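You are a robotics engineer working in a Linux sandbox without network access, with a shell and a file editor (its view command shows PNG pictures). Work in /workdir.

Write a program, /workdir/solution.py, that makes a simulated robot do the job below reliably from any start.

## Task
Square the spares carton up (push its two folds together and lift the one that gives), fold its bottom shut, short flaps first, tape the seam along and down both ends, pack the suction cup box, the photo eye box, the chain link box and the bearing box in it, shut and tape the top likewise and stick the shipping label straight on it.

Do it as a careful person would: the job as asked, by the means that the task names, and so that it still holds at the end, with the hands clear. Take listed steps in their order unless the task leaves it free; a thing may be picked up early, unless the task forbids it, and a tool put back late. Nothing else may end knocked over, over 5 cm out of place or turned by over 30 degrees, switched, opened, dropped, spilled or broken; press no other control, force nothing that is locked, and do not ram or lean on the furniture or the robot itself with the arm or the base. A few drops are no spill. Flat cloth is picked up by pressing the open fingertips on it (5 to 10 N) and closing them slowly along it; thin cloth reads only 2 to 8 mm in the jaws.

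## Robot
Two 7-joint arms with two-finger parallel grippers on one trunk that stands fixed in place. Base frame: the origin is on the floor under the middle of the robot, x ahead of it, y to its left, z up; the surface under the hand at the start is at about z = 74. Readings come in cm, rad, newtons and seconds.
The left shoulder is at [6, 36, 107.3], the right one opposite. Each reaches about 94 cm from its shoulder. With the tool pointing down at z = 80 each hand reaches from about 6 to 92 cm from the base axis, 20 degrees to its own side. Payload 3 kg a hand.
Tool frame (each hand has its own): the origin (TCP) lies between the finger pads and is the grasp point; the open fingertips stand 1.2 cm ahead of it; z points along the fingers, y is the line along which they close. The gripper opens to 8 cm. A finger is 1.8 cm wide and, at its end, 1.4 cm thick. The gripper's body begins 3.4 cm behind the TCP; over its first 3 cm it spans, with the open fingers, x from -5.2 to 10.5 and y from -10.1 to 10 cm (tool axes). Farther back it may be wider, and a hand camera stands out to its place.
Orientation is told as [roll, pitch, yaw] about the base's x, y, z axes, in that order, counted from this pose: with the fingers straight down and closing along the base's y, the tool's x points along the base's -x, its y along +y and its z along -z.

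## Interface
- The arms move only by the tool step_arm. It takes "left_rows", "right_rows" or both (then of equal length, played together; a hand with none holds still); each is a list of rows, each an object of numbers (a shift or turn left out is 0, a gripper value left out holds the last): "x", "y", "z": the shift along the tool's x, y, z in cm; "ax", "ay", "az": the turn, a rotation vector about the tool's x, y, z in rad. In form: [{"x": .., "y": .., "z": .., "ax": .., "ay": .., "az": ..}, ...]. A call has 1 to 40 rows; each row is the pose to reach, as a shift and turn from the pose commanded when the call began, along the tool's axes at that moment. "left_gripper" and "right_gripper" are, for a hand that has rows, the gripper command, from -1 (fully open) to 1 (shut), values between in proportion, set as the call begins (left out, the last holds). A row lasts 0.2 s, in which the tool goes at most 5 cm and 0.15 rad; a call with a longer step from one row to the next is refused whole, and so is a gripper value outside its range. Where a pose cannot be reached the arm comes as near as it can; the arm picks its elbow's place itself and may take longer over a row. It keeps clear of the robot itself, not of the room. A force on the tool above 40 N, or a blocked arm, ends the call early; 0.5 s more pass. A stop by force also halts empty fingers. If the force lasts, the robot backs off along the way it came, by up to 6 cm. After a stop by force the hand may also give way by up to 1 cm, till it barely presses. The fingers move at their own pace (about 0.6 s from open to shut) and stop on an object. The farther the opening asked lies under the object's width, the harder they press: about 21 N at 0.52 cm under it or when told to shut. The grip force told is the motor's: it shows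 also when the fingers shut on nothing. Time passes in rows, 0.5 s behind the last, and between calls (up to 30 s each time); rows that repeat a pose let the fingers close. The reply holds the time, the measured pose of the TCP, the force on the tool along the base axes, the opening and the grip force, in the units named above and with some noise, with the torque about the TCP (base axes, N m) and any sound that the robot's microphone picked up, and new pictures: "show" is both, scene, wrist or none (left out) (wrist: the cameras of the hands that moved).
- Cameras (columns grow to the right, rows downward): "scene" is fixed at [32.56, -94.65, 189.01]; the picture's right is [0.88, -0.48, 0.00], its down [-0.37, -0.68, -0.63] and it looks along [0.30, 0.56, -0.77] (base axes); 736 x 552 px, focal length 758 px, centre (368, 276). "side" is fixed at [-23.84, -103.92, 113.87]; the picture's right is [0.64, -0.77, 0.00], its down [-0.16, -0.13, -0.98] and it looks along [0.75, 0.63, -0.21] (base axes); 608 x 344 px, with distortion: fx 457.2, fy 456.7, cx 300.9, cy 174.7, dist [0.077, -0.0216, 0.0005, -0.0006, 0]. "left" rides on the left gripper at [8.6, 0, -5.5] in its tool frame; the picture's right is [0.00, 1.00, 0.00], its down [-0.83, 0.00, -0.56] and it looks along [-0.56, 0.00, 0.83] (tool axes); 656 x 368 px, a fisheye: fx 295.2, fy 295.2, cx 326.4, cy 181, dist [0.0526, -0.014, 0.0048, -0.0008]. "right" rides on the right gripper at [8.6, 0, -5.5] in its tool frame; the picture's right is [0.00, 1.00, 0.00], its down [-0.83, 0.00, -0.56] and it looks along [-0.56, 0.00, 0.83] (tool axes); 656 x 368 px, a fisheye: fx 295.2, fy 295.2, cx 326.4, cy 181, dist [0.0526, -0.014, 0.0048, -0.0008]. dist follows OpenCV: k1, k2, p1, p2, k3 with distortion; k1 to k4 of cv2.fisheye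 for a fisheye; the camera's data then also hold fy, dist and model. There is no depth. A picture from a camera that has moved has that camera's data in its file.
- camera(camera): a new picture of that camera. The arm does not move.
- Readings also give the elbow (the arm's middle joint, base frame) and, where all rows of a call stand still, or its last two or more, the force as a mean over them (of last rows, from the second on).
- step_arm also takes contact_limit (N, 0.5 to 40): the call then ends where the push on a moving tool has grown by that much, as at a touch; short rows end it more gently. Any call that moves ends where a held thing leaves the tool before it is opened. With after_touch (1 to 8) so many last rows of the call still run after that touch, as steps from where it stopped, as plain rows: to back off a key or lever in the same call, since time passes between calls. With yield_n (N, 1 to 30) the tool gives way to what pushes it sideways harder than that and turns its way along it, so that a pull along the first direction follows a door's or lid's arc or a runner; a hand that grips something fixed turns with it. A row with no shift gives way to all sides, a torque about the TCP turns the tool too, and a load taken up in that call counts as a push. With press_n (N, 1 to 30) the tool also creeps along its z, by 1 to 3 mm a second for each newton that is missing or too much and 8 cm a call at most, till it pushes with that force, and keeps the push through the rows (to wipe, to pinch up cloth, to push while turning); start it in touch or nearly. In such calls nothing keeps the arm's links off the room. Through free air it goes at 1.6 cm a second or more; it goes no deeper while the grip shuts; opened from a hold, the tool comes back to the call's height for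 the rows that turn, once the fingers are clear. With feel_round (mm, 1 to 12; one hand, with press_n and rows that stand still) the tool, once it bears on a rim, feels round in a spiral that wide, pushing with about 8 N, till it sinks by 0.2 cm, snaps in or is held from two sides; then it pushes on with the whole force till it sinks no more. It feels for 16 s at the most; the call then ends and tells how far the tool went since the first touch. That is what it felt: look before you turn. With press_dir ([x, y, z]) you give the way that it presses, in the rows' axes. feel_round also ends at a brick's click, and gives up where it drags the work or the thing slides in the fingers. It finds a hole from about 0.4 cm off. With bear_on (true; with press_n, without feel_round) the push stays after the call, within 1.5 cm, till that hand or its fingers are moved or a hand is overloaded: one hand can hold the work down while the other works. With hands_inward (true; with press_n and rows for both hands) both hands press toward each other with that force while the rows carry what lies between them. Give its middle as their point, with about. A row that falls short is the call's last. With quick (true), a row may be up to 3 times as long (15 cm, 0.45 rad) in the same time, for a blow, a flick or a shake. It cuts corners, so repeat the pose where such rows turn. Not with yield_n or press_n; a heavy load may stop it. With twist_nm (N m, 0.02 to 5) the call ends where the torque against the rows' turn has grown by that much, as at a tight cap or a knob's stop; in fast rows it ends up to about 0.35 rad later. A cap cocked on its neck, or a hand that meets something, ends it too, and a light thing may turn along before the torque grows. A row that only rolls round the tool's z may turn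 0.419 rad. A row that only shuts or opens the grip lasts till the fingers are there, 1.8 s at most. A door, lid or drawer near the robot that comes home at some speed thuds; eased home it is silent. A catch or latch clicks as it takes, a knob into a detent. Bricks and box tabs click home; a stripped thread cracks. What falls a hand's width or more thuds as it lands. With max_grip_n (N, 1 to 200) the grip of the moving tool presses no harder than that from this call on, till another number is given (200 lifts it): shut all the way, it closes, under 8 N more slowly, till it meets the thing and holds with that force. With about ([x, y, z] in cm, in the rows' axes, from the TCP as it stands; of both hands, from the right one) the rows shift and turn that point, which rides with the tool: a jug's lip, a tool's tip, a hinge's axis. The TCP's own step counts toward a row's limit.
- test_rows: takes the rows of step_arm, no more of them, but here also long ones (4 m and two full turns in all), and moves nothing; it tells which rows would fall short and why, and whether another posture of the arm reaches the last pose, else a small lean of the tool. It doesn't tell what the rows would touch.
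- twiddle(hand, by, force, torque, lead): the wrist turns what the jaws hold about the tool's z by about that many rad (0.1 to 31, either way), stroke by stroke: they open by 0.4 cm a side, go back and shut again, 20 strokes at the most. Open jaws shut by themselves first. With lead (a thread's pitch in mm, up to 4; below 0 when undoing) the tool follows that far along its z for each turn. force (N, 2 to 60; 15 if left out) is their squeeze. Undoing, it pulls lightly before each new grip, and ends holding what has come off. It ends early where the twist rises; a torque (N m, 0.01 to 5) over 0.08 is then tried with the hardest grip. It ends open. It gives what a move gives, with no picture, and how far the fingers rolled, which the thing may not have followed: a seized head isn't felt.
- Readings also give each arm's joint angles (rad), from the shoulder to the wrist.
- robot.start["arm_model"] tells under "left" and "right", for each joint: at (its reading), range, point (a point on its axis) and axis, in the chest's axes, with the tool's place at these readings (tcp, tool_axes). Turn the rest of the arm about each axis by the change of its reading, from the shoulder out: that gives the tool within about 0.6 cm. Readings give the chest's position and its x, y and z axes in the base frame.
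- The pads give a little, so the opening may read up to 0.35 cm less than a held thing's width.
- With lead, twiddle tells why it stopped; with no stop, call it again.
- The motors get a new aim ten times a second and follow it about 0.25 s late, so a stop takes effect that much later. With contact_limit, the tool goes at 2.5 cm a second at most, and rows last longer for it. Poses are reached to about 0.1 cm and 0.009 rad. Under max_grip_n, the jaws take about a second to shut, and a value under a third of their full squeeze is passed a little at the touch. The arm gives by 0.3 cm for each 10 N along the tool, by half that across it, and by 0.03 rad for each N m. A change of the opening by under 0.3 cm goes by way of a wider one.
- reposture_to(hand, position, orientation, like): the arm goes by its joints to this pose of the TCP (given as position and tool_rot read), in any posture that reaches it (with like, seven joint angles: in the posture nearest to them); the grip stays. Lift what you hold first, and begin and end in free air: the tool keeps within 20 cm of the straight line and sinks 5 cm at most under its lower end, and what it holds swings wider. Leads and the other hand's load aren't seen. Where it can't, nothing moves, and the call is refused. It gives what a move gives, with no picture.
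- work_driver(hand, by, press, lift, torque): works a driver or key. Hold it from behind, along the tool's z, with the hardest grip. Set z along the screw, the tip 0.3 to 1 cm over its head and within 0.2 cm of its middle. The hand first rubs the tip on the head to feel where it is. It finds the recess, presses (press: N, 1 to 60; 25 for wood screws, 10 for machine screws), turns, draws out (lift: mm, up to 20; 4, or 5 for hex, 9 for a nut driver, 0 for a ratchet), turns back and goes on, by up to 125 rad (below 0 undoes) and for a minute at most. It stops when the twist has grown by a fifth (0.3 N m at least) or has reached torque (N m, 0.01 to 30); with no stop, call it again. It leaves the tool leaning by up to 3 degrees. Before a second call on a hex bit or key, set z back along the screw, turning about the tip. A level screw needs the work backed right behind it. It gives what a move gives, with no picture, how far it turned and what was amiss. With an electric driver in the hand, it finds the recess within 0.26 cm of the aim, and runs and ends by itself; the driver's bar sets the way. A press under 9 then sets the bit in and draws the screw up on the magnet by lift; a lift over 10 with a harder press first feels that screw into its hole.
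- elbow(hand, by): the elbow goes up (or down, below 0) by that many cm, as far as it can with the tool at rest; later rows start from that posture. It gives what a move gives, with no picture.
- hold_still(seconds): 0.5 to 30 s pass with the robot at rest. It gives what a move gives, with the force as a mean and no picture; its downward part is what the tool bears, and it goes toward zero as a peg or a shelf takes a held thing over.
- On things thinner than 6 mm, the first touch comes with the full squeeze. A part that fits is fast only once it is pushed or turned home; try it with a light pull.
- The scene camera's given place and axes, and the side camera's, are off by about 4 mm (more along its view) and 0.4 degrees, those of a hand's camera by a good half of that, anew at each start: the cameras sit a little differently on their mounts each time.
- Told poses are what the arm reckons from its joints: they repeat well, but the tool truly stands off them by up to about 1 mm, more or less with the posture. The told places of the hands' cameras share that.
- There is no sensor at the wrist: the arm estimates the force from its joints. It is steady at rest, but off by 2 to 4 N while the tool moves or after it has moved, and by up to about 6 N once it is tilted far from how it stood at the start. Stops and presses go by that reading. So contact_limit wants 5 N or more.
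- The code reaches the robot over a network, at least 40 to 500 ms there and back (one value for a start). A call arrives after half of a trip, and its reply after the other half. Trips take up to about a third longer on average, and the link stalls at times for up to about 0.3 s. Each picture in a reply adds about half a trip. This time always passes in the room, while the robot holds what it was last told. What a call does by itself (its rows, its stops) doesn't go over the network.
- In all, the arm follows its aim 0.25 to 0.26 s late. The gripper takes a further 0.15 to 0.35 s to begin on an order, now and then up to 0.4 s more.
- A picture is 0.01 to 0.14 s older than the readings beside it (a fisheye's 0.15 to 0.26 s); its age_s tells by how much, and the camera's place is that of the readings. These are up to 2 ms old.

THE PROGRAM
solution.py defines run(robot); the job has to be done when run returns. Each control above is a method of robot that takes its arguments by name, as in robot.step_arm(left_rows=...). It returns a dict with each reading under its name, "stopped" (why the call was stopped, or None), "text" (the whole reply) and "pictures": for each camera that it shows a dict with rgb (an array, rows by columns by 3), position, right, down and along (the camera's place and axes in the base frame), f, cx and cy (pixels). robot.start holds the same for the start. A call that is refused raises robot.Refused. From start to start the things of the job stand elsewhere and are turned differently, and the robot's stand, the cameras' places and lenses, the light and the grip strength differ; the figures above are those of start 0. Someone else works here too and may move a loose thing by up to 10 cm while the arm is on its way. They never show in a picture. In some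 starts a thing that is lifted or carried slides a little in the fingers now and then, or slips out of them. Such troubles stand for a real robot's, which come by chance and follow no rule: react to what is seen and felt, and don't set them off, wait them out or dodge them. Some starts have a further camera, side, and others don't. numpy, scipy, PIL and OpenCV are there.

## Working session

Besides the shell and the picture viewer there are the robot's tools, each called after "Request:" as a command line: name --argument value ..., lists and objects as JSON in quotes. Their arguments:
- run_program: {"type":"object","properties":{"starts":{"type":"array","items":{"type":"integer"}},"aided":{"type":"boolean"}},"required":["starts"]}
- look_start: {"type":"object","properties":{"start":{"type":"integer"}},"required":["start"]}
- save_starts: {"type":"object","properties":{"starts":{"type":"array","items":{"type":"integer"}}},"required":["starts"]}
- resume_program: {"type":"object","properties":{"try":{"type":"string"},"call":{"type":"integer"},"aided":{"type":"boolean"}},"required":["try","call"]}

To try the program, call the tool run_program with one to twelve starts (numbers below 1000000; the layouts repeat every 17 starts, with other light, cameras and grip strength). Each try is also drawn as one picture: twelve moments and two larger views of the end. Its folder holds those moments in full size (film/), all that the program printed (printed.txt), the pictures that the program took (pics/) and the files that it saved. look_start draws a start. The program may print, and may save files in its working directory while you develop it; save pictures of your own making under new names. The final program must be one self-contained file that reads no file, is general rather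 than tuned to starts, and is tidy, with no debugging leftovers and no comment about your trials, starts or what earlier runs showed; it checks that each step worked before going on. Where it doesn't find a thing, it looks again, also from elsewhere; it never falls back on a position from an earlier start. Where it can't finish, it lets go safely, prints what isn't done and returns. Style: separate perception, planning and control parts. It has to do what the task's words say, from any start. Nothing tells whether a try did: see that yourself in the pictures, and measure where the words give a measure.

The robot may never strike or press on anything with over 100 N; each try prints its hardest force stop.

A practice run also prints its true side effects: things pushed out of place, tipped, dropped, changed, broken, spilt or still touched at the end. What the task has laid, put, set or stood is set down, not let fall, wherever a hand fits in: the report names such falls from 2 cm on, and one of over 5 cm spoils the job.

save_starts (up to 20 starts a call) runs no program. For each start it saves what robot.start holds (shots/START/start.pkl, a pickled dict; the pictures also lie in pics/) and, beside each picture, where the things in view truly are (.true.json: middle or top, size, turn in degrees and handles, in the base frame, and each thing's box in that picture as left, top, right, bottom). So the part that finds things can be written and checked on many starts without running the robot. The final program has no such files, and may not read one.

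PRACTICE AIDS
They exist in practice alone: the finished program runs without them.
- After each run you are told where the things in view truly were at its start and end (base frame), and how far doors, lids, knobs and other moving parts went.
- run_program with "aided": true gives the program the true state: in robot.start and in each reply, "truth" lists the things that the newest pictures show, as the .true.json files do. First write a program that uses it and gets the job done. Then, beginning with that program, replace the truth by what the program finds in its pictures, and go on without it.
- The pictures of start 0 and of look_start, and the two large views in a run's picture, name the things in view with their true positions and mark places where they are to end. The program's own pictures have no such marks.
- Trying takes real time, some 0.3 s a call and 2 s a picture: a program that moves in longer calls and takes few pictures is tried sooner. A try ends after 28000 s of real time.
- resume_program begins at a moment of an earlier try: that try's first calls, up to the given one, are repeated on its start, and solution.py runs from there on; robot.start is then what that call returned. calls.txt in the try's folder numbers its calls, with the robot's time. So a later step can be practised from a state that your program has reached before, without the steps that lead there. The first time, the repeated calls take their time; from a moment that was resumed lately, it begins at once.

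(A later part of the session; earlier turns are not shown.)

```bash
cd /workdir && cat src/3_arm.py src/4_camera.py src/5a_fitting.py
```

```text
# =========================================================== model of the arms

SHOULDER = np.array([6.0, -36.0, 107.3])    # of the right arm; the left is its mirror image
MIRROR = {LEFT: np.diag([1.0, -1.0, 1.0]), RIGHT: np.eye(3)}
UPPER_ARM, ELBOW_CRANK, FOREARM, WRIST_CRANK, HAND_LENGTH = 31.6, 8.25, 38.4, 8.8, 20.7
JOINT_MIN = np.array([-2.862, -1.728, -2.862, 0.467, -2.862, -0.576, -3.648])
JOINT_MAX = np.array([2.862, 1.728, 2.862, 3.037, 2.862, 3.124, 2.077])

WIDE_OPEN = 8.0
FINGER = 1.4                # thickness
TIP = 1.2                   # fingertips, ahead of the TCP
TIP_SIDE = 0.9              # half a finger's width
CAMERA = at(8.6, 0, -5.5, np.array([[0, -0.828, -0.561], [1, 0, 0], [0, -0.561, 0.828]]))
PALM = np.vstack([
    *(ball_row((x, -9.6, z), (x, 9.6, z), 0.8, 11) for x in (-1.3, 1.3) for z in (-4.1, -7.1, -10.1)),
    ball_row((-3.6, 0, -5.9), (-3.6, 0, -6.5), 2.0, 2),
    ball_row((3, 0, -10), (8, 0, -8), 1.0, 3),
    *(ball_row((x, -0.75, z), (x, 0.75, z), 0.6, 2) for x in (8.2, 10.7) for z in (-5.3, -7.8)),
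    ball_row((0, -5.5, -13), (0, 5.5, -13), 3.6, 5),
    ball_row((0, 0, -16), (0, 0, -24), 5.3, 3),
])


def hanging(azimuth, lean=0.0):
    """Axes of a tool that points down, its camera toward azimuth and its fingers leaning that way."""
    return rz(azimuth) @ ry(-lean) @ rx(180)


def drawn_in(hand, pose, by):
    """The pose brought level toward the hand's shoulder."""
    return Pose(pose.p + by * unit((MIRROR[hand] @ SHOULDER - pose.p) * (1, 1, 0)), pose.R)


def hand_balls(gap):
    side = (gap + FINGER) / 2
    return np.vstack([PALM, *(ball_row((x, y, 0.55), (x, y, -2.8), 0.72, 4) for x in (-0.3, 0.3) for y in (-side, side))])


def forward(hand, joints):
    """Pose of the TCP and a cloud of balls for the links."""
    angles = np.degrees(joints)
    axes = rz(angles[0]) @ ry(angles[1]) @ rz(angles[2])
    upper = SHOULDER + UPPER_ARM * axes[:, 2]
    elbow = upper + ELBOW_CRANK * axes[:, 0]
    axes = axes @ ry(angles[3])
    fore = elbow - ELBOW_CRANK * axes[:, 0]
    wrist = fore + FOREARM * axes[:, 2]
    axes = axes @ rz(angles[4]) @ ry(angles[5])
    tcp = wrist - WRIST_CRANK * axes[:, 0] + HAND_LENGTH * axes[:, 2]
    links = np.vstack([ball_row(SHOULDER, upper, 7.0, 4), ball_row(elbow, wrist, 6.8, 8)])
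    mirror = MIRROR[hand]
    return Pose(mirror @ tcp, mirror @ axes @ rz(angles[6]) @ mirror), placed(links, at(axes=mirror))


def postures(hand, pose, samples=120):
    """All joint angles that reach a pose, for evenly spread angles of the last joint."""
    mirror = MIRROR[hand]
    x, y, z = (mirror @ pose.R @ mirror).T
    q7 = np.linspace(JOINT_MIN[6], JOINT_MAX[6], samples)[:, None]
    crank = np.cos(q7) * x - np.sin(q7) * y
    wrist = mirror @ pose.p - HAND_LENGTH * z + WRIST_CRANK * crank - SHOULDER
    upper, fore = np.hypot(UPPER_ARM, ELBOW_CRANK), np.hypot(FOREARM, ELBOW_CRANK)

    def dot(a, b):
        return (a * b).sum(-1, keepdims=True)

    found = []
    with np.errstate(invalid="ignore"):
        q4 = JOINT_MIN[3] + np.arccos((dot(wrist, wrist) - upper ** 2 - fore ** 2) / (2 * upper * fore))
        across = ELBOW_CRANK * (np.cos(q4) - 1) - UPPER_ARM * np.sin(q4)
        along = ELBOW_CRANK * np.sin(q4) + UPPER_ARM * np.cos(q4) + FOREARM
        ahead, aside = dot(wrist, z), -dot(wrist, crank)
        for branch in (1, -1):
            q6 = np.arctan2(aside, ahead) + branch * np.arccos(along / np.hypot(ahead, aside))
            q6 = (q6 + 1.8) % (2 * np.pi) - 1.8
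            z5, x5 = np.cos(q6) * z - np.sin(q6) * crank, np.sin(q6) * z + np.cos(q6) * crank
            x4 = (wrist - along * z5) / across
            q5 = np.arctan2(dot(x5, np.cross(z5, x4)), dot(x5, x4))
            z3, x3 = np.cos(q4) * z5 - np.sin(q4) * x4, np.sin(q4) * z5 + np.cos(q4) * x4
            for side in (1, -1):
                q1, q2 = np.arctan2(side * z3[:, 1:2], side * z3[:, :1]), side * np.arccos(z3[:, 2:])
                y2 = np.hstack([-np.sin(q1), np.cos(q1), 0 * q1])
                x2 = np.hstack([np.cos(q1) * np.cos(q2), np.sin(q1) * np.cos(q2), -np.sin(q2)])
                found.append(np.hstack([q1, q2, np.arctan2(dot(x3, y2), dot(x3, x2)), q4, q5, q6, q7]))
        found = np.vstack(found)
        return found[joint_room(found) > 0.02]


def joint_room(joints):
    return np.minimum(joints - JOINT_MIN, JOINT_MAX - joints).min(-1)


def ease(joints):
    """High for a posture well inside the joints' ranges with the elbow up."""
    q1, q2, q3 = joints[..., 0], joints[..., 1], joints[..., 2]
    inward = np.maximum(np.sin(q1) * np.sin(q2) - 0.4, 0)
    return np.minimum(joint_room(joints), 0.6) - 0.12 * np.abs(q3) - 0.02 * np.abs(q1) - 0.4 * inward


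def reach(hand, pose):
    """How far inside their ranges the joints can be at a pose."""
    return joint_room(postures(hand, pose)).max(initial=-1.0)


def nearest_posture(hand, pose, joints):
    options = postures(hand, pose, 300)
    return options[norm(options - joints).argmin()] if len(options) else None


def best_posture(hand, path):
    """The posture at the start of a path from which the arm follows it most easily, and its ease."""
    starts = postures(hand, path[0])
    starts = starts[np.argsort(-ease(starts))[:60]]
    joints, worst = starts, ease(starts)
    for pose in (start.toward(end, share) for start, end in zip(path, path[1:])
                 for share in shares(max(start.distance(end) / 8, start.angle(end) / 12))):
        options = postures(hand, pose, 300)
        if not len(options) or not len(joints):
            return None, -np.inf
        steps = norm(joints[:, None] - options)
        joints = options[(steps ** 2 + np.maximum(0.45 - joint_room(options), 0) ** 2).argmin(1)]
        worst = np.where(steps.min(1) > 0.9, -np.inf, np.minimum(worst, ease(joints)))
    if not len(starts) or worst.max() == -np.inf:
        return None, -np.inf
    best = (worst + 0.2 * ease(starts)).argmax()
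    return starts[best], worst[best]


# ======================================================== perception: pictures

DIRECTIONS = 12


def edge_filter(angle):
    rows, columns = np.mgrid[-6:7, -6:7]
    across, along = columns * cos(angle) + rows * sin(angle), rows * cos(angle) - columns * sin(angle)
    kernel = across * np.exp(-across ** 2 / 1.6 - along ** 2 / 16)
    return 2 * kernel / np.abs(kernel).sum()


class Picture:
    """A hand camera's fisheye picture; the camera's x points right, its y down and its z ahead."""

    def __init__(self, data, hand, mounting, gap, other_arm):
        self.hand, self.rgb, self.gap, self.other_arm = hand, np.asarray(data["rgb"], np.uint8), gap, other_arm
        axes = np.column_stack([data["right"], data["down"], data["along"]])
        self.told = Pose(np.array(data["position"], float), Rotation.from_matrix(axes).as_matrix())
        self.pose = self.told @ mounting
        self.focal, self.centre = np.array([data["f"], data["fy"]]), np.array([data["cx"], data["cy"]])
        self.bend = [*data["dist"][::-1], 1.0]

    def pixels(self, points):
        local = self.pose.to_local(points)
        off_axis = np.arctan2(norm(local[..., :2]), local[..., 2]).clip(max=1.45)[..., None]
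        return self.centre + self.focal * unit(local[..., :2]) * off_axis * np.polyval(self.bend, off_axis ** 2)

    def local_rays(self, pixels):
        flat = (pixels - self.centre) / self.focal
        off_axis = bent = norm(flat)[..., None]
        for _ in range(8):
            off_axis = bent / np.polyval(self.bend, off_axis ** 2)
        return np.concatenate([unit(flat) * np.sin(off_axis), np.cos(off_axis)], -1)

    def on_level(self, pixels, height):
        rays = self.local_rays(pixels) @ self.pose.R.T
        return self.pose.p + rays * ((height - self.pose.p[2]) / np.minimum(rays[..., 2:], -0.02))

    def frames(self, pixels):
        """Whether pixels lie inside the lens's circle and beside the hand's own fingers."""
        flat = (pixels - self.centre) / self.focal
        past_finger, down = np.abs(flat[..., 0]) - 0.044 * self.gap, flat[..., 1]
        on_hand = (down > 0.5) | (down > 0.23) & (past_finger > -0.03) & (past_finger < 0.9 * down)
        return (norm(flat) < 1.09) & ~on_hand & ((pixels > 3) & (pixels < np.subtract(self.rgb.shape[1::-1], 4))).all(-1)

    def shows(self, points, blocks):
        """Whether points are in the picture and not behind one of the blocks or the other arm."""
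        seen, eye = self.frames(self.pixels(points)), self.pose.p
        for block in blocks:
            seen[seen] = ~block.crossed(eye, points[seen])
        rays, balls = points[seen] - eye, self.other_arm[:, :3] - eye
        along = np.clip(unit(rays) @ balls.T, 0, None)
        near = norm(balls) ** 2 - along ** 2 < self.other_arm[:, 3].clip(1.2, 5.0) ** 2
        seen[seen] = ~(near & (along < norm(rays)[:, None])).any(1)
        return seen

    def read(self, layers, points, which=0):
        """The values of a layer of this picture at some points, and whether these are in its frame."""
        pixels = self.pixels(points)
        framed = self.frames(pixels)
        columns, rows = np.moveaxis(pixels.round().astype(int), -1, 0) * framed
        return layers[which, rows, columns] / 100, framed

    @lru_cache(maxsize=64)
    def tint(self, paint):
        """From 0 to 100, how well each pixel fits a paint."""
        hue, saturation, value = cv2.split(cv2.cvtColor(cv2.GaussianBlur(self.rgb.astype(np.float32), (0, 0), 0.8), cv2.COLOR_RGB2HSV))
        tint = 100
        for level, (low, high), blur in zip((wrapped(hue - 100) + 100, saturation, value / np.median(value[:260, 100:-100])), paint, (6, 0.08, 0.15)):
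            tint = tint * np.clip(0.5 + np.minimum(level - low, high - level) / blur, 0, 1)
        return tint[None].astype(np.uint8)

    @cached_property
    def edges(self):
        """For each direction, from 0 to 100 how clearly an edge runs through each pixel."""
        detail = np.log(self.rgb.astype(np.float32) + 16)
        detail -= cv2.GaussianBlur(detail, (0, 0), 5)
        angles = np.arange(DIRECTIONS) * 180 / DIRECTIONS
        steps = np.array([np.sqrt((cv2.filter2D(detail, -1, edge_filter(angle)) ** 2).mean(-1)) for angle in angles])
        faint = 0.025 + 2.5 * np.median(steps[:, 40:240:3, 100:-100:3])
        rows, columns = np.indices(self.rgb.shape[:2], np.float32)
        clear = np.maximum(steps - np.roll(steps, DIRECTIONS // 2, 0), 0) * (steps > 0.7 * steps.max(0))
        for step, kept, angle in zip(steps, clear, angles):
            x, y = float(cos(angle)), float(sin(angle))
            for side in (-1, 1):
                kept *= step >= cv2.remap(step, columns + side * x, rows + side * y, cv2.INTER_LINEAR)
        return (100 * clear ** 3 / (clear ** 3 + faint ** 3)).astype(np.uint8)

    def remounted(self, mounting):
        other = copy(self)
        other.pose, other.edges = self.told @ mounting, self.edges
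        return other

    @lru_cache(maxsize=32)
    def nearness(self, slack):
        """Like edges, but within so many pixels, and less what is found all around anyway."""
        disc = cv2.getStructuringElement(cv2.MORPH_ELLIPSE, (2 * slack + 1,) * 2)
        wide = [cv2.GaussianBlur(cv2.dilate(edges, disc), (0, 0), slack / 2) for edges in self.edges]
        return np.array([near - 0.7 * cv2.blur(near, (25 + 4 * slack,) * 2) for near in wide], np.int8)


# ================================== perception: fitting a thing's model to edges

class Sighting(NamedTuple):
    """Those pieces of an outline that a picture should show."""
    picture: Picture
    which: np.ndarray
    points: np.ndarray
    pixels: np.ndarray
    normals: np.ndarray
    directions: np.ndarray

    def nearness(self, slack, shifts=np.zeros(3)):
        """How well each piece, shifted so, is met by an edge within that many cm."""
        picture = self.picture
        size = slack * picture.focal[0] / np.median(norm(self.points - picture.pose.p))
        layers = picture.nearness(2 ** max(0, round(np.log2(size))))
        near, framed = picture.read(layers, self.points + shifts[..., None, :], self.directions)
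        return (near - 0.1) * framed

    def pull(self, reach):
        """The pixels on the edges near the pieces, and their weights."""
        offsets = np.linspace(-2.5, 2.5, 41) * reach
        columns, rows = (self.pixels[:, None] + offsets[:, None] * self.normals[:, None]).transpose(2, 0, 1)
        edges = map_coordinates(self.picture.edges, np.broadcast_arrays(self.directions[:, None], rows, columns), float, order=1) / 100
        weights = edges * np.exp(-(offsets / reach) ** 2 / 2) + 1e-6
        return self.pixels + self.normals * (weights ** 2 @ offsets / (weights ** 2).sum(1))[:, None], np.sqrt(weights.max(1))


def sightings(pictures, pieces, solids):
    points, found = pieces.mean(1), []
    for picture in pictures:
        starts, ends = picture.pixels(pieces).transpose(1, 0, 2)
        pixels, normals = picture.pixels(points), unit(ends - starts)[:, ::-1] * (1, -1)
        directions = np.round(np.arctan2(normals[:, 1], normals[:, 0]) / np.pi * DIRECTIONS).astype(int) % DIRECTIONS
        which = np.flatnonzero(picture.shows(points, solids) & (norm(ends - starts) > 1.5))
        if len(which):
            found.append(Sighting(picture, which, points[which], pixels[which], normals[which], directions[which]))
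    return found


def outline_in(pictures, thing, around):
    return sightings(pictures, thing.outline(), [*thing.solids(), *around])


def paint_in(pictures, paintwork, solids, shifts=np.zeros((1, 3))):
    """For each shift, how well those points of some paintwork that should show have their paint."""
    found = [np.zeros((len(shifts), 0))]
    for picture, (paint, points) in itertools.product(pictures, paintwork.items()):
        tint, framed = picture.read(picture.tint(paint), points[picture.shows(points, solids)] + shifts[:, None])
        found.append(np.where(framed, tint, np.nan))
    return np.hstack(found)


class Agreement(NamedTuple):
    total: float
    edges: float    # means, from 0 to 1
    paint: float


def agreement(pictures, thing, around=(), slack=0.25):
    """How well the pictures show a thing; pieces of its outline that fall together share one vote."""
    votes, weights = [np.zeros(8)], [np.ones(8)]
    for seen in outline_in(pictures, thing, around):
        spots = cKDTree(np.c_[seen.pixels, 4 * cos(seen.directions * 360 / DIRECTIONS), 4 * sin(seen.directions * 360 / DIRECTIONS)])
        votes.append(seen.nearness(slack))
        weights.append(1 / spots.query_ball_point(spots.data, 4.5, return_length=True))
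    votes, weights = np.concatenate(votes), np.concatenate(weights)
    tints = paint_in(pictures, thing.paintwork(), [*thing.solids(), *around])
    return Agreement(votes @ weights + (tints - 0.3).sum(), votes @ weights / weights.sum(), tints.sum() / (tints.size + 4))


def searched(pictures, thing, span, turn, step, around=(), pivot=None):
    """The thing shifted and turned, in steps, to where it agrees best with the pictures."""
    pivot = pivot or at(*thing.pose.p)
    line = np.arange(-round(span / step), round(span / step) + 1) * step
    shifts = np.array([(x, y, 0) for x in line for y in line if np.hypot(x, y) <= span + step / 2])
    radius = norm(pivot.to_local(thing.outline().mean(1))[:, :2]).mean()
    best, best_score = thing, -np.inf
    for angle in np.linspace(-turn, turn, 1 + 2 * int(np.ceil(np.radians(turn) * radius / step))):
        turned, moves = thing.slid(pivot, turn=angle), shifts @ pivot.R.T
        scores = np.nansum(paint_in(pictures, turned.paintwork(), [*turned.solids(), *around], moves) - 0.3, 1) - 0.01 * norm(shifts)
        scores += sum(seen.nearness(0.6 * step, moves).sum(1) for seen in outline_in(pictures, turned, around))
        if scores.max() > best_score:
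            best, best_score = thing.slid(pivot, *shifts[scores.argmax(), :2], angle), scores.max()
    return best


def best_change(scene, spreads, around=(), reaches=(4, 3, 2, 1.5, 1.2, 1.2)):
    """The change, of about these sizes, with which scene(change) gives pictures and a thing that agree."""
    change = np.zeros(len(spreads))
    for reach in reaches:
        pictures, thing = scene(change)
        pulls = [(pictures.index(seen.picture), seen, *seen.pull(reach)) for seen in outline_in(pictures, thing, around)]

        def misses(change):
            pictures, thing = scene(change)
            points = thing.outline().mean(1)
            return np.concatenate([change / spreads] + [
                weights * ((pictures[number].pixels(points[seen.which]) - goals) * seen.normals).sum(1)
                for number, seen, goals, weights in pulls])

        change = least_squares(misses, change, x_scale=spreads, loss="soft_l1", max_nfev=3).x
    return change


def refined(pictures, vary, spreads, around=()):
    return vary(*best_change(lambda change: (pictures, vary(*change)), spreads, around))
```

```bash
cd /workdir && cat src/5b_finding.py src/8_control.py
```

```text
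# ============================================== perception: finding the things

SLIGHTLY = (0.5, 0.5, 3.0)      # spreads of a shift and a turn


def likely_places(pictures, points, paint, radius, count):
    """Middles of the patches of a paint, of about that radius, among a grid of points."""
    votes, weights = 0.0, 0.1
    for picture in pictures:
        tint, framed = picture.read(picture.tint(paint), points)
        weight = framed * (45 / norm(points - picture.pose.p).clip(min=45)) ** 2
        votes, weights = votes + weight * tint, weights + weight
    patches = np.subtract(*(cv2.GaussianBlur(votes / weights, (0, 0), size * radius, borderType=cv2.BORDER_CONSTANT) for size in (1.4, 3)))
    peaks = (patches == cv2.dilate(patches, np.ones((9, 9)))) & (patches > max(0.012, 0.15 * patches.max()))
    return points[peaks][np.argsort(-patches[peaks])[:count]]


def nearest_views(pictures, thing, around, count=3):
    points = thing.outline().mean(1)
    return sorted(pictures, key=lambda picture: -picture.shows(points, around).sum() / picture.pose.distance(thing.pose))[:count]


def best_fit(pictures, guesses, span, turn, around=(), pivot=None, least=(0.2, 0.3)):
    """The best of some guesses at a rigid thing, fitted; None unless its edges and its paint agree at least so well."""
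    def fitted(guess):
        views = nearest_views(pictures, guess, around)
        return searched(views, searched(views, guess, span, turn, 0.8, around, pivot), 0.6, 8, 0.3, around, pivot)

    found = max(map(fitted, guesses), key=lambda found: agreement(pictures, found, around), default=None)
    if found is None:
        return None
    found = refined(pictures, partial(found.slid, pivot or at(*found.pose.p)), SLIGHTLY, around)
    return found if np.greater(agreement(pictures, found, around)[1:], least).all() else None


def ways_to_lie(spare, x, y, ground):
    sizes = [spare.size[first:] + spare.size[:first] for first in range(3)]
    return [Box(at(x, y, ground + size[2] / 2), size, spare.paint) for size in sizes]


def find_box(pictures, world, spare):
    places = likely_places(pictures, world.bench.grid(0.7 * spare.size[2]), spare.paint, 3.0, 4)
    guesses = [box for x, y, _ in places for box in ways_to_lie(spare, x, y, BENCH_Z)]
    return best_fit(pictures, guesses, 3.2, 90, world.solids(without=[world.boxes.get(spare)]))


def find_gun(pictures, world):
    around, guesses = world.solids(without=[world.gun]), []
    for place, side in itertools.product(likely_places(pictures, world.bench.grid(Gun.HEIGHT), TAPE, 5.0, 3), (0, 180)):
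        gun = Gun(at(*place, rx(side)) @ at(*-Gun.ROLL))
        guesses.append(searched(nearest_views(pictures, gun, around), gun, 4.5, 180, 1.5, around, at(*place)))
    return best_fit(pictures, guesses, 1.6, 10, around, least=(0.14, 0.25))


def find_feeder(pictures, world):
    places = likely_places(pictures, world.bench.grid(Feeder.HEIGHT), WHITE, 4.0, 4)
    return best_fit(pictures, [Feeder(at(*place)) for place in places], 3.2, 70, world.solids(without=[world.feeder]))


def find_held(pictures, thing, tool):
    """A thing between the fingers, where it may have slid and turned."""
    return best_fit(pictures, [thing], 2.4, 25, pivot=tool @ at(axes=rx(90)))


def reshaped(pictures, carton, around=()):
    """The carton with its walls and flaps at the angles that the pictures show."""
    def best(options):
        return max(options, key=lambda option: agreement(pictures, option, around, 0.4).total + 2 * (option is options[0]))

    def vary(x, y, yaw, skew, *flaps):
        return replace(carton.moved(x, y, yaw), flaps=tuple(np.add(carton.flaps, flaps))).with_skew(carton.skew + skew)

    if carton.flaps == SHUT:
        return refined(pictures, replace(carton, skew=90.0).moved, SLIGHTLY, around)
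    for which in () if carton.lies else (BACK_FLAP, FRONT_FLAP, LEFT_FLAP, RIGHT_FLAP):
        carton = best([carton] + [carton.with_flap(which, angle) for angle in range(-95, 96, 5)])
    return refined(pictures, vary, SLIGHTLY + (3,) * 5, around)


def find_carton(pictures, world, guesses):
    """The carton in about one of the guessed shapes, near where it was guessed or, failing that, farther off."""
    around = world.solids(without=[world.carton])

    def fitted(guess, span, turn):
        views = nearest_views(pictures, guess, around)
        return reshaped(views, searched(views, searched(views, guess, span, turn, 1.2, around), 1.2, 6, 0.4, around), around)

    for span, turn, enough in ((2.4, 10, 0.3), (13, 50, 0.22)):
        found = max((fitted(guess, span, turn) for guess in guesses), key=lambda found: agreement(pictures, found, around))
        if agreement(pictures, found, around).edges > enough:
            return found
    return None


def track_carton(pictures, carton, around=()):
    """The carton's exact place, if it still stands about where it did."""
    near, far = (refined(pictures, searched(pictures, guess, 1.5, 5, 0.5, around).moved, SLIGHTLY, around)
                 for guess in (carton, searched(pictures, carton, 11, 20, 1.2, around)))
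    here, there = agreement(pictures, near, around), agreement(pictures, far, around)
    return near if here.edges > 0.23 and (here.total > there.total or near.pose.distance(far.pose) < 0.5) else None


def find_packed(pictures, carton, spare):
    """A box in the open carton, told in the carton's frame."""
    walls, floor = carton.solids(), carton.pose.p[2] + FLOOR
    x, y = np.mgrid[-HALF_WIDTH:HALF_WIDTH:0.5, -HALF_LENGTH:HALF_LENGTH:0.5]
    places = likely_places(pictures, carton.pose.to_base(np.dstack([x, y, 0 * x])), spare.paint, 3.0, 2)
    guesses = [box for x, y, _ in places for ground in (floor, floor + 3.1) for box in ways_to_lie(spare, x, y, ground)]
    box = best_fit(pictures, guesses, 3.2, 90, walls)
    if box is None:
        return None
    box = refined(pictures, box.moved, SLIGHTLY + (0.5,), walls)
    return replace(box, pose=carton.pose.inverse() @ box.pose)


def tape_cover(pictures, carton):
    """For the seam and both its ends, the share that is seen to differ from the card on either side."""
    def covered(picture, lines):
        layers = np.log(cv2.GaussianBlur(picture.rgb, (0, 0), 1.2) + 8.0).transpose(2, 0, 1)
        card, tape = 100 * picture.read(layers, lines[..., None, :], np.arange(3))[0].reshape(2, 2, -1, 3)
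        seen = picture.shows(lines.reshape(-1, 3), carton.solids()).reshape(4, -1).all(0)
        return seen & (norm(card[:, None] - tape).min((0, 1)) > 0.2)

    parts = zip(*(carton.tape_lines(aside) for aside in (-5.0, 5.0, -0.8, 0.8)))
    return [np.any([covered(picture, np.array(lines)) for picture in pictures], 0).mean() for lines in parts]


def find_flat_carton(pictures, bench):
    guesses = [Carton.lying(x, y, 0) for x, y, _ in likely_places(pictures, bench.grid(1.0), CARD, 10.0, 3)]
    guesses = [searched(nearest_views(pictures, guess, ()), guess, 7.5, 60, 1.5) for guess in guesses]
    return best_fit(pictures, guesses, 1.6, 6, least=(0.2, -1))


def find_bench(pictures):
    def edge(start, end, direction, places):
        line = pieces_of(np.linspace((*start, BENCH_Z), (*end, BENCH_Z), 60)) + places[0] * np.array(direction)
        shifts = np.outer(places - places[0], direction)
        return places[np.argmax(sum(seen.nearness(0.3, shifts).sum(1) for seen in sightings(pictures, line, ())))]

    return Bench(edge((0, -70), (0, 20), (1, 0, 0), np.arange(48, 64, 0.25)), edge((60, 0), (105, 0), (0, 1, 0), np.arange(15, 60, 0.25)))


def find_world(pictures):
    world = World(find_bench(pictures))
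    world.carton = find_flat_carton(pictures, world.bench)
    world.feeder = find_feeder(pictures, world)
    world.gun = find_gun(pictures, world)
    for spare in SPARES:
        world.boxes[spare] = find_box(pictures, world, spare)
    return world if len(world.things()) == 3 + len(SPARES) else None


def calibrated(pictures, world):
    """How the cameras sit on their mounts, and the world, such that pictures from all sides agree."""
    def changed(change):
        mountings = {hand: Pose(part[:3], Rotation.from_rotvec(part[3:], degrees=True).as_matrix())
                     for hand, part in zip(HANDS, change[:12].reshape(2, 6))}
        carton, gun, feeder, *boxes = (thing.moved(*part) for thing, part in zip(world.things(), change[12:].reshape(-1, 3)))
        return mountings, World(world.bench, carton, gun, feeder, dict(zip(SPARES, boxes)))

    def scene(change):
        mountings, things = changed(change)
        return [picture.remounted(mountings[picture.hand]) for picture in pictures], things

    return changed(best_change(scene, (0.15, 0.15, 0.25, 0.15, 0.15, 0.15) * 2 + SLIGHTLY * len(world.things()), reaches=(3, 2, 1.5, 1.2, 1.2)))


# ===================================================================== control

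class Arms:
    """Moves the arms, and keeps track of the poses that they were last told."""

    ROW_TIME, ROW_TURN, MOST_ROWS = 0.2, 7.0, 40
    GIVE = np.array([0.015, 0.015, 0.03])   # cm for each newton, along the tool's axes

    def __init__(self, robot):
        self.robot = robot
        self.readings = robot.hold_still(seconds=0.5)
        self.aims = {hand: self.pose(hand) for hand in HANDS}
        self.mountings = {hand: at() for hand in HANDS}     # of the cameras, from their told places
        self.loads = dict.fromkeys(HANDS)                   # balls in the tool's frame
        self.sounds = ""

    def pose(self, hand):
        turn = Rotation.from_euler("xyz", self.readings[f"{hand}_tool_rot"]).as_matrix()
        return Pose(np.array(self.readings[f"{hand}_position"], float), turn @ hanging(180))

    def joints(self, hand):
        return np.array(self.readings[f"{hand}_joint angles"])

    def gap(self, hand):
        return self.readings[f"{hand}_finger_gap"]

    def force(self, hand):
        return np.array(self.readings.get(f"{hand}_mean force", self.readings[f"{hand}_force"]))

    def carried(self, hand):
        balls = hand_balls(self.gap(hand))
        return balls if self.loads[hand] is None else np.vstack([balls, self.loads[hand]])

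    def balls(self, hand):
        return arm_balls(hand, self.joints(hand), self.carried(hand))

    def pictures(self, hands):
        self.readings = self.robot.hold_still(seconds=0.5)
        bare = {hand: arm_balls(hand, self.joints(hand), hand_balls(self.gap(hand))) for hand in HANDS}
        return [Picture(self.robot.camera(camera=hand)["pictures"][hand], hand, self.mountings[hand], self.gap(hand), bare[OTHER[hand]])
                for hand in hands]

    def play(self, step):
        """Plays a stroke; raises Trouble where it is cut short."""
        paths = {hand: [self.aims[hand]] for hand in step.waypoints[0].poses()}
        for waypoint in step.waypoints:
            legs = {hand: (paths[hand][-1], goal) for hand, goal in waypoint.poses().items()}
            rows = max(max(start.distance(goal) / (step.speed * self.ROW_TIME), start.angle(goal) / self.ROW_TURN)
                       for start, goal in legs.values())
            for hand, (start, goal) in legs.items():
                paths[hand] += [start.toward(goal, share) for share in shares(rows)]
        paths = {hand: path[1:] + path[-1:] * round(step.dwell / self.ROW_TIME) for hand, path in paths.items()}
        for first in range(0, max(map(len, paths.values())), self.MOST_ROWS):
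            self.send({hand: path[first:first + self.MOST_ROWS] for hand, path in paths.items()}, step)
        for hand, path in paths.items():
            if step.holds is not None and not max(step.holds - 0.5, step.holds / 2) <= self.gap(hand) <= step.holds + 0.4:
                raise Trouble(f"the {hand} hand does not hold what it should")
            if step.press is not None and self.pose(hand).distance(path[-1]) > 1.8:
                raise Trouble(f"the {hand} hand did not meet what it was to press on")

    def send(self, paths, step):
        orders = {} if step.limit is None else {"contact_limit": step.limit}
        for hand, path in paths.items():
            aim = self.aims[hand]
            pressed = np.zeros(3) if step.press is None else unit(step.press) @ aim.R
            rows = [np.r_[pose.p - pressed * (pose.p @ pressed), Rotation.from_matrix(pose.R).as_rotvec()]
                    for pose in (aim.inverse() @ pose for pose in path)]
            orders[f"{hand}_rows"] = [dict(zip(("x", "y", "z", "ax", "ay", "az"), row.tolist())) for row in rows]
            if step.gap is not None:
                orders[f"{hand}_gripper"] = float(1 - 2 * step.gap / WIDE_OPEN)
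            if step.press is not None:
                orders.update(press_n=float(norm(step.press)), press_dir=pressed.tolist())
        self.readings = self.robot.step_arm(**orders)
        self.sounds += str(self.readings.get("heard", ""))
        stopped = self.readings["stopped"] or next((key for key in self.readings if "out of reach" in key), None)
        for hand, path in paths.items():
            self.aims[hand] = self.likely_aim(hand, path[-1]) if stopped or step.press is not None else path[-1]
        if stopped:
            raise Trouble(stopped)

    def likely_aim(self, hand, asked):
        """After a stop or a press, the robot aims where it stands but for what it gives under the push."""
        pose = self.pose(hand)
        return Pose(pose.to_base(-self.GIVE * (self.force(hand) @ pose.R)), asked.R if pose.angle(asked) < 1.5 else pose.R)

    def feel(self, waypoints, direction, push):
        """Goes through the right hand's waypoints till it is pushed that hard; gives the number of the last one."""
        for number, waypoint in enumerate(waypoints):
            self.play(stroke(waypoint, speed=3, dwell=0.4))
            if number < 2:
                free = self.force(RIGHT)
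            elif (self.force(RIGHT) - free) @ direction >= push:
                return number
        raise Trouble("nothing is felt where the carton should be")

    def travel(self, hand, pose, posture, obstacles):
        """Takes an arm by its joints to a pose; tells whether it found a way."""
        if self.aims[hand].distance(pose) < 3 and np.abs(self.joints(hand) - posture).max() < 0.35:
            self.play(stroke(Waypoint(**{hand: pose})))
            return True
        if distance_between(arm_balls(hand, posture, self.carried(hand)), self.balls(OTHER[hand])) < 1:
            return False
        for refusals in range(3):
            ways = joint_ways(hand, self.joints(hand), posture, self.carried(hand), obstacles, self.balls(OTHER[hand]))
            way = next(itertools.islice(ways, refusals, None), None)
            if way is None:
                return False
            stops = [mix(first, second, share) for first, second in zip(way, way[1:])
                     for share in shares(np.abs(second - first).max() / 0.9)]
            try:
                for joints in stops[:-1]:
                    self.reposture(hand, forward(hand, joints)[0], joints)
                self.reposture(hand, pose, posture)
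                return True
            except self.robot.Refused:
                continue
        return False

    def reposture(self, hand, pose, joints):
        turn = Rotation.from_matrix(pose.R @ hanging(180)).as_euler("xyz")
        self.readings = self.robot.reposture_to(hand=hand, position=pose.p.tolist(), orientation=turn.tolist(),
                                                like=joints.tolist())
        self.aims[hand] = self.likely_aim(hand, pose) if self.readings["stopped"] else pose
        if self.readings["stopped"]:
            raise Trouble(self.readings["stopped"])

    def lower_elbow(self, hand, by):
        self.readings = self.robot.elbow(hand=hand, by=-by)
```

```bash
cd /workdir && cat src/6_routines.py
```

```text
# ================================================== planning: how the hands move

class Waypoint(NamedTuple):
    left: Pose = None
    right: Pose = None
    load: object = None         # the thing that the hands move, as it then stands

    def poses(self):
        return {hand: pose for hand, pose in zip(HANDS, self) if pose is not None}


class Stroke(NamedTuple):
    """A routine is a list of strokes. Its first one is in free air, with the work in view."""
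    waypoints: tuple
    speed: float = 12.0         # cm/s
    gap: float = None           # of the fingers, set as the stroke begins
    dwell: float = 0.0          # seconds of rest at its end
    limit: float = None         # push that tells of an unplanned touch
    holds: float = None         # thickness that has to be between the fingers afterwards
    press: np.ndarray = None    # force that takes the place of the waypoints' position along it


def stroke(*waypoints, **how):
    return Stroke(waypoints, **how)


def pinch(waypoint, thickness):
    return stroke(waypoint, gap=0.0, dwell=0.8, holds=thickness)


TOUCH = 12.0
END_OF = {LEFT: LEFT_FLAP, RIGHT: RIGHT_FLAP}
MID_TIP, CAMERA_TIP, BACK_TIP = (np.array([x, 0, TIP]) for x in (0, TIP_SIDE, -TIP_SIDE))


def touching(frame, point, axes, fingertip):
    """The tool with these axes and a point of its fingertips at a point, both told in a frame."""
    return frame @ at(*point, axes) @ at(*-fingertip)


def pushing(carton, which, angle, lever, axes, fingertip=MID_TIP, aside=0.0, onto_face=1.0):
    """The tool with a fingertip on the outer face of a flap; its axes are told in the wall's frame."""
    axes = ry(angle) @ axes
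    stand_off = BOARD + onto_face * np.abs(axes[0, :2]) @ (TIP_SIDE, FINGER / 2)
    return touching(carton.flap(which, angle), (stand_off, aside, lever), axes, fingertip)


def gliding(carton, spot, count=8):
    """The carton on its way to a spot, just over the bench."""
    return [carton.toward(spot, share).moved(up=0.7) for share in np.linspace(0, 1, count)]


def dragging(carton, spot, turn_by=1.0):
    """Slides the flat carton under the fingertips; it has turned at that share of the way."""
    def on_top(flat, up=0.0):
        height = flat.wall(BACK_FLAP).p[2] + BOARD + TIP + up
        return Waypoint(right=at(*flat.pose.p[:2], height, hanging(flat.pose.yaw - 90)), load=flat)

    def between(share):
        turned = carton.pose.toward(spot.pose, min(1.0, share / turn_by))
        return replace(spot, pose=Pose(mix(carton.pose.p, spot.pose.p, share), turned.R))

    return [stroke(on_top(carton, 16), gap=WIDE_OPEN),
            stroke(on_top(carton, 1)),
            stroke(on_top(between(0)), press=-12 * UP, dwell=1.6),
            stroke(*(on_top(between(share)) for share in shares(14)), speed=3.5, press=-12 * UP),
            stroke(on_top(spot, 14))]


def opening(carton):
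    """Pushes the folds of the flat carton together and lifts the right one."""
    ground = at(*carton.wall(FRONT_FLAP).p[:2], BENCH_Z, rz(carton.pose.yaw))

    def left(y, z, tilt=6.0):
        return touching(ground, (0, y, z), hanging(90, -tilt), BACK_TIP)

    def right(y, z):
        return touching(ground, (0, y, z), hanging(-90), BACK_TIP)

    def under_fold(skew, slack, below):
        return right(-10.8 - 2 * HALF_WIDTH * cos(skew) - slack, 2 * HALF_WIDTH * sin(skew) - below)

    def raising(share):
        return Waypoint(left(11.5, 0.3 + 1.5 * share, 6 + 22 * min(1, 1.2 * share)),
                        under_fold(mix(26, 82, share), min(0.3, 1.5 * share), 0.35 + 1.8 * share))

    inward = ground.R[:, 1]
    return [stroke(Waypoint(left(12.3, 16), right(-27.2, 16)), gap=2.8),
            stroke(Waypoint(left(12.3, 2), right(-27.2, 2))),
            stroke(Waypoint(left(12.3, 0.3), right(-27.2, 0.25)), limit=TOUCH),
            stroke(Waypoint(left(11.5, 0.3), right(-26.5, 0.25)), speed=4),
            stroke(Waypoint(right=right(-25.4, 0.25)), press=10 * inward, dwell=1.6),
            stroke(Waypoint(right=right(-25.0, 0.25)), press=26 * inward, dwell=0.8),
            stroke(Waypoint(right=right(-25.0, 2.75)), press=26 * inward, speed=1.0),
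            stroke(Waypoint(right=right(-24.3, 6.25)), press=10 * inward, speed=1.25),
            stroke(*(raising(share) for share in shares(24)), dwell=1.0),
            stroke(*(Waypoint(right=under_fold(mix(82, 36, share), 0.3 + share, 2.15 - share)) for share in shares(12))),
            stroke(Waypoint(left(15, 20, 10), right(-28.5, 20)))]


def standing_up(carton, spot):
    """Takes the opened carton by its upper near flap and sets it on its far flaps."""
    def by_flap(tube, pitch, back=0.0, up=0.0):
        tool = tube.flap(BACK_FLAP, 0) @ at(0, -6, 6.2 + back, ry(pitch) @ hanging(90, 35))
        return Waypoint(right=tool.raised(up), load=tube)

    def rising(share):
        tube, tilt = carton.toward(spot, share), 90 * share
        lowest = (HALF_WIDTH * sin(tube.skew) + 2 * BOARD) * cos(tilt) + (LONG_CREASE + FLAP) * sin(tilt)
        return by_flap(tube.moved(up=BENCH_Z + lowest + 1.0 - tube.pose.p[2]), max(0.0, 20 - tilt))

    return [stroke(by_flap(carton, 38, back=3, up=14), gap=3.2),
            stroke(by_flap(carton, 20, back=4)),
            stroke(by_flap(carton, 20), limit=TOUCH),
            pinch(by_flap(carton, 20), 2 * BOARD),
            stroke(*(rising(share) for share in shares(18)), holds=2 * BOARD),
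            stroke(by_flap(spot, 0), speed=2),
            stroke(by_flap(spot, 0), gap=1.2, dwell=0.4),
            stroke(by_flap(spot, 0, up=4), speed=6)]


def by_short_flaps(carton, up=0.0, splay=None):
    def tool(which):
        angle = carton.flaps[which] if splay is None else -splay
        return (carton.flap(which, angle) @ at(0, 0, 6, ry(max(0, angle + 5)) @ hanging(-90))).raised(up)

    return Waypoint(tool(LEFT_FLAP), tool(RIGHT_FLAP), carton)


def carrying_by_flaps(carton, spot, overbend=None, splay=5.0):
    """Takes the open carton to a spot; walls that are bent over on the way spring back to square."""
    def carried(start, end, count):
        return (by_short_flaps(tube, splay=5) for tube in gliding(start, end, count))

    if overbend is None:
        way = [stroke(*carried(carton, spot, 14))]
    else:
        bent = replace(spot.moved(yaw=(90 - overbend) / 3), skew=overbend)
        way = [stroke(*carried(carton, bent, 24), dwell=2.0), stroke(*carried(bent, spot, 9))]
    return [stroke(by_short_flaps(carton, 11), gap=np.interp(carton.skew, (25, 60), (2.0, 4.0))),
            stroke(by_short_flaps(carton, 3.2)),
            stroke(by_short_flaps(carton), limit=TOUCH),
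            pinch(by_short_flaps(carton), 2 * BOARD),
            *way,
            stroke(by_short_flaps(spot, splay=5), speed=2, holds=2 * BOARD),
            stroke(by_short_flaps(spot, splay=splay), by_short_flaps(spot, splay=5), speed=2),
            stroke(by_short_flaps(spot, splay=5), gap=3.2, dwell=0.4),
            stroke(by_short_flaps(spot, 5, splay=5), speed=8)]


def by_ends(carton, slack, tilt=16.0, height=3.0):
    """Both hands with their fingertips at the end walls."""
    fingertip = np.array([TIP_SIDE * np.clip((tilt - 90) / 4, -1, 1), 0, TIP])
    point = (BOARD + slack, 0, height - TIP_SIDE - fingertip[0])
    return Waypoint(*(touching(carton.wall(END_OF[hand]), point, hanging(0, -tilt), fingertip) for hand in HANDS), carton)


SQUEEZED = -0.32


def carrying_by_ends(carton, spot):
    return [stroke(by_ends(carton, 1.5, 6, 17), gap=WIDE_OPEN),
            stroke(by_ends(carton, 1.5)),
            stroke(by_ends(carton, SQUEEZED), speed=2),
            stroke(*(by_ends(tube, SQUEEZED) for tube in gliding(carton, spot, 14))),
            stroke(by_ends(spot, SQUEEZED), by_ends(spot, 2), speed=2.5),
            stroke(by_ends(spot, 3, height=16))]


def turning_over(carton, spot):
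    """Rolls the carton between both hands about its long axis."""
    axis = at(0, 0, 1.0)
    aloft = Pose(np.array([spot.pose.p[0] - 4, spot.pose.p[1] + 1, BENCH_Z + 22]), spot.pose.R)
    rolled, landed = aloft @ at(axes=ry(180)), spot.pose @ at(axes=ry(180)) @ axis

    def held(pose, tilt, slack=SQUEEZED):
        return by_ends(replace(carton, pose=pose @ axis.inverse()), slack, tilt, axis.p[2] + TIP_SIDE)

    start = carton.pose @ axis
    return [stroke(by_ends(carton, 2, 30, 16), gap=WIDE_OPEN),
            stroke(held(start, 40, 1.5)),
            stroke(held(start, 40), speed=2),
            stroke(*(held(start.toward(aloft, share), mix(40, 75, share)) for share in shares(12))),
            stroke(*(held(aloft @ at(axes=ry(180 * share)), mix(75, 110, share)) for share in shares(30))),
            stroke(held(rolled.toward(landed, 0.5), 110), held(landed.raised(1), 110), speed=8),
            stroke(held(landed.raised(0.05), 110), speed=1.5),
            stroke(held(landed, 110, 3), speed=3.5),
            stroke(held(landed.raised(22), 110, 6)._replace(load=None))]


def flaring(carton):
    """Bends the front flap outward, so that the hand's camera finds room over it."""
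    def steadying(up=0.0):
        return (carton.flap(BACK_FLAP) @ at(0, 0, 4.7, hanging(90))).raised(up)

    def bending(angle, up=0.0):
        axes = ry(-angle) @ hanging(0, -np.interp(angle, (30, 110), (30, 8)))
        return touching(carton.flap(FRONT_FLAP, -angle), (-BOARD, 0, 6), axes, CAMERA_TIP).raised(up)

    def swing(start, end):
        return (Waypoint(right=bending(mix(start, end, share))) for share in shares(abs(end - start) / 6))

    return [stroke(Waypoint(steadying(12), bending(40, 16))),
            stroke(Waypoint(left=steadying(4.5)), gap=4.0),
            stroke(Waypoint(left=steadying()), limit=TOUCH),
            pinch(Waypoint(left=steadying()), 2 * BOARD),
            stroke(Waypoint(right=bending(-12, 5)), Waypoint(right=bending(-12)), gap=WIDE_OPEN, speed=8),
            stroke(*swing(-12, 128), dwell=2.5),
            stroke(*swing(128, 60), Waypoint(right=bending(60, 18))),
            stroke(Waypoint(left=steadying()), gap=3.0, dwell=0.4),
            stroke(Waypoint(left=steadying(8)))]


def folding_short_flaps(carton):
    """Both at once and well past flat, each by the inner finger of a hand that straddles its wall."""
    def both(angle, up=0.0):
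        share = np.clip((angle + 15) / 143, 0, 1)
        axes = ry(5 * (1 - share ** 2)) @ hanging(-90)
        inner_tip = MID_TIP + (0, (WIDE_OPEN + FINGER) / 2, 0)
        return Waypoint(*(pushing(carton, END_OF[hand], angle, mix(5.5, 3.3, share), axes, inner_tip, aside=-3.2).raised(up)
                          for hand in HANDS))

    first = min(0, carton.flaps[LEFT_FLAP], carton.flaps[RIGHT_FLAP]) - 15
    return [stroke(both(first, 12), gap=WIDE_OPEN),
            stroke(both(first, 3)),
            stroke(both(first), limit=TOUCH),
            stroke(*(both(mix(first, 128, share)) for share in shares(24)), dwell=1.6),
            stroke(both(128, 14))]


def folding_long_flaps(carton):
    """The right hand keeps the short flaps down till the back flap lies on them."""
    def on_edge(which, angle, sink=0.4, up=0.0):
        onto_face = np.interp(angle, (35, 80), (0, 1))
        axes = hanging(0, -np.interp(angle, (0, 50), (12, 30)))
        return pushing(carton, which, angle, FLAP - sink - 0.9 * onto_face, axes, aside=4, onto_face=onto_face) @ at(z=-up)

    def on_face(angle, lever=5.8, up=0.0):
        return pushing(carton, FRONT_FLAP, angle, lever, hanging(0, -np.interp(angle, (-80, 0), (50, 25)))).raised(up)

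    def on_short_flaps(up):
        return touching(carton.pose, (-4.7, 0, SHORT_CREASE + BOARD + up), hanging(180), MID_TIP)

    def edge_fold(hand, which, last):
        first = carton.flaps[which] - 1
        return [stroke(Waypoint(**{hand: on_edge(which, first, 0, 0.8)}), gap=2.0),
                stroke(Waypoint(**{hand: on_edge(which, first)}), speed=1),
                stroke(*(Waypoint(**{hand: on_edge(which, mix(first, last, share))}) for share in shares(24)))]

    if carton.flaps[FRONT_FLAP] > -20:
        front = edge_fold(RIGHT, FRONT_FLAP, 91)
    else:
        below = carton.flaps[FRONT_FLAP] - 21
        front = [stroke(Waypoint(right=on_face(below, 10.5, 10)), Waypoint(right=on_face(below, 10.5))),
                 stroke(Waypoint(right=on_face(below)), speed=5),
                 stroke(*(Waypoint(right=on_face(mix(below, 95, share))) for share in shares(32)))]
    return [stroke(Waypoint(on_edge(BACK_FLAP, carton.flaps[BACK_FLAP], 0, 10), on_short_flaps(17)), gap=WIDE_OPEN),
            stroke(Waypoint(right=on_short_flaps(6))),
            stroke(Waypoint(right=on_short_flaps(-0.3)), speed=5),
            *edge_fold(LEFT, BACK_FLAP, 92),
            stroke(Waypoint(right=on_short_flaps(10)), speed=8),
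            *front,
            stroke(front[-1].waypoints[-1], dwell=6.0),
            stroke(Waypoint(on_edge(BACK_FLAP, 20, 0, 4), on_edge(FRONT_FLAP, 20, 0, 4)), speed=7)]


def on_seam(carton, along, lean, up, across=0.0):
    return Waypoint(left=touching(carton.pose, (across, along, LID + up), hanging(90, -lean), CAMERA_TIP))


def holding_shut(carton):
    """The left hand presses both long flaps down, after bringing the one that stands higher inward."""
    back, front = carton.flaps[BACK_FLAP], carton.flaps[FRONT_FLAP]
    higher = min(back, front, 50)
    across = np.sign(front - back) * np.interp(higher, (35, 50), (2.5, 0))
    edge = FLAP * cos(higher)
    return [stroke(on_seam(carton, 5, 25, 16, across), gap=WIDE_OPEN),
            stroke(on_seam(carton, 5, 25, edge + 1, across)),
            stroke(on_seam(carton, 5, 25, edge - 0.5, across), on_seam(carton, 5, 25, 4.3), on_seam(carton, 5, 25, -0.8), speed=3)]


GUN_GRIP = at(-7.2, -1.7, 0, hanging(180, -37))     # the tool in the gun's frame, on the bench
GUN_HELD = GUN_GRIP @ at(axes=ry(-4))               # and under the gun's weight
GUN_UPRIGHT = np.array([[0, 0, -1.0], [0, -1, 0], [-1, 0, 0]])


def gun_way(gun, held):
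    """From the gun's place on the bench up into free air."""
    places = [gun.pose @ at(-back, 0, up) for back, up in ((0, 2.5), (0, 7), (9, 22))]
    return [Waypoint(right=place @ held, load=Gun(place)) for place in places]


def over_gun(gun):
    return Waypoint(right=gun.pose @ at(-3, 0, 17) @ GUN_GRIP)


def taking_gun(gun):
    tool = gun.pose @ GUN_GRIP
    return [stroke(over_gun(gun), gap=5.2),
            stroke(Waypoint(right=tool.raised(3.5))),
            stroke(Waypoint(right=tool), limit=TOUCH),
            pinch(Waypoint(right=tool), Gun.GRIP_WIDTH),
            stroke(*gun_way(gun, GUN_HELD), speed=10, holds=Gun.GRIP_WIDTH)]


def returning_gun(gun, held):
    way = gun_way(gun, held)[::-1]
    tool = gun.pose @ held @ GUN_HELD.inverse() @ GUN_GRIP
    return [stroke(way[0]),
            stroke(*way[1:], speed=10),
            stroke(Waypoint(right=tool), speed=2),
            stroke(Waypoint(right=tool), gap=6.0, dwell=0.6),
            stroke(Waypoint(right=tool.raised(5)), over_gun(gun))]


def roller_at(carton, held, along, up, pitch):
    """The gun's roller over the seam, its handle pitched toward the way it goes."""
    gun = carton.pose @ at(0, along, LID + up, rx(-pitch) @ GUN_UPRIGHT) @ at(*-Gun.ROLLER)
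    return Waypoint(right=gun @ held, load=Gun(gun))


def by_label(hand, label, back, up, pitch):
    """The fingers above and below the near end of a label that lies at this pose."""
    axes = ry(pitch - 90) @ hanging(-90 if hand == LEFT else 90)
    return Waypoint(**{hand: label @ at(-back, 0, up, axes)})


def taking_label(hand, label):
    def tool(back, up, pitch):
        return by_label(hand, label.pose, back, up, pitch)

    return [stroke(tool(18, 11, 33), gap=2.0),
            stroke(tool(9, 1.2, 33)),
            stroke(tool(5.4, 0.5, 33), tool(5.1, 1.15, 27), speed=2),
            pinch(tool(5.1, 1.15, 27), 2 * Label.HALF[2]),
            stroke(tool(6.1, 2.65, 27), tool(10.1, 5.15, 27), speed=2.5),
            stroke(tool(15, 16, 27), speed=6, holds=2 * Label.HALF[2])]


def label_place(carton, hand=RIGHT):
    return carton.pose @ at(3.4, 0, LID, rz(-90 if hand == LEFT else 90))


def laying_label(hand, carton):
    def tool(back, up, pitch):
        return by_label(hand, label_place(carton, hand), back, up, pitch)

    return [stroke(tool(5, 13, 35)),
            stroke(tool(4.4, 8, 40), speed=5),
            stroke(tool(4.4, 5, 45), tool(4.4, 2.3, 47), speed=2.5),
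            stroke(tool(4.6, 2.6, 47), gap=1.2, dwell=0.6),
            stroke(tool(9, 2.8, 47), speed=1.5),
            stroke(tool(12, 12, 47), speed=8)]


def dabbing_label(place):
    """Presses the label on, from its middle outward."""
    def tool(along, up=0.0):
        return Waypoint(right=touching(place, (along, 0, up), hanging(180, -8), CAMERA_TIP))

    routine = [stroke(tool(0, 14), gap=3.0)]
    for along in (0.0, -3.8, 3.8):
        routine += [stroke(tool(along, 2), tool(along, 0.3), speed=6),
                    stroke(tool(along), press=-9 * UP, dwell=1.4),
                    stroke(tool(along, 2))]
    return routine + [stroke(tool(0, 14))]


class Grasp(NamedTuple):
    hand: str
    tool: Pose          # in the box's frame
    width: float
    gap: float

    def on(self, box, up=0.0, held=True):
        load = replace(box, pose=box.pose.raised(up))
        return Waypoint(load=load if held else None, **{self.hand: load.pose @ self.tool})


def taking_box(box, grasp):
    return [stroke(Waypoint(**{grasp.hand: box.pose @ grasp.tool @ at(z=-12)}), gap=grasp.gap),
            stroke(grasp.on(box, 3, held=False)),
            stroke(grasp.on(box, held=False), limit=TOUCH),
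            pinch(grasp.on(box), grasp.width),
            stroke(grasp.on(box, 1.5), speed=5, holds=grasp.width)]


def setting_box(box, grasp, descent, height):
    """Carries a box that was just taken, its underside at that height, and lowers it through some places."""
    def aloft(share):
        pose = drawn_in(grasp.hand, box.pose, nearer).toward(descent[0].pose, share)
        return grasp.on(replace(box, pose=pose), height + box.size[2] / 2 - pose.p[2])

    place, lift = descent[-1], height - BENCH_Z
    nearer = np.clip(box.pose.p[0] - 66, 0, max(0, 1.5 * (lift - 10)))
    return [stroke(grasp.on(box, min(lift, 9)), *(aloft(share) for share in np.linspace(0, 1, 7)), speed=14, holds=grasp.width),
            stroke(grasp.on(descent[0], min(lift, 11.5))),
            stroke(*(grasp.on(lower) for lower in descent), limit=TOUCH),
            stroke(grasp.on(place, held=False), gap=min(WIDE_OPEN, grasp.width + 1.4), dwell=0.6),
            stroke(grasp.on(place, 3, held=False), speed=6),
            stroke(aloft(1.0)._replace(load=None))]


def sliding_box(hand, axes, box, place):
    """Draws a box over the bench under the shut fingertips."""
    trailing = -0.6 * unit(place.pose.p - box.pose.p)
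    lowest = MID_TIP + np.r_[np.clip(-5 * axes[2, :2], -1, 1) * (TIP_SIDE, FINGER), 0]

    def on_top(where, up=0.0, back=0.0):
        tool = touching(at(*where.pose.p + trailing), (0, 0, box.size[2] / 2 + up), axes, lowest)
        return Waypoint(**{hand: tool @ at(z=-back)})

    return [stroke(on_top(box, back=11), gap=3.0),
            stroke(on_top(box, 3), on_top(box, 0.6), gap=0.0, speed=8),
            stroke(on_top(box), press=-7 * UP, dwell=1.4),
            stroke(on_top(place), press=-7 * UP, speed=3),
            stroke(on_top(place, 3), on_top(place, back=11))]
```

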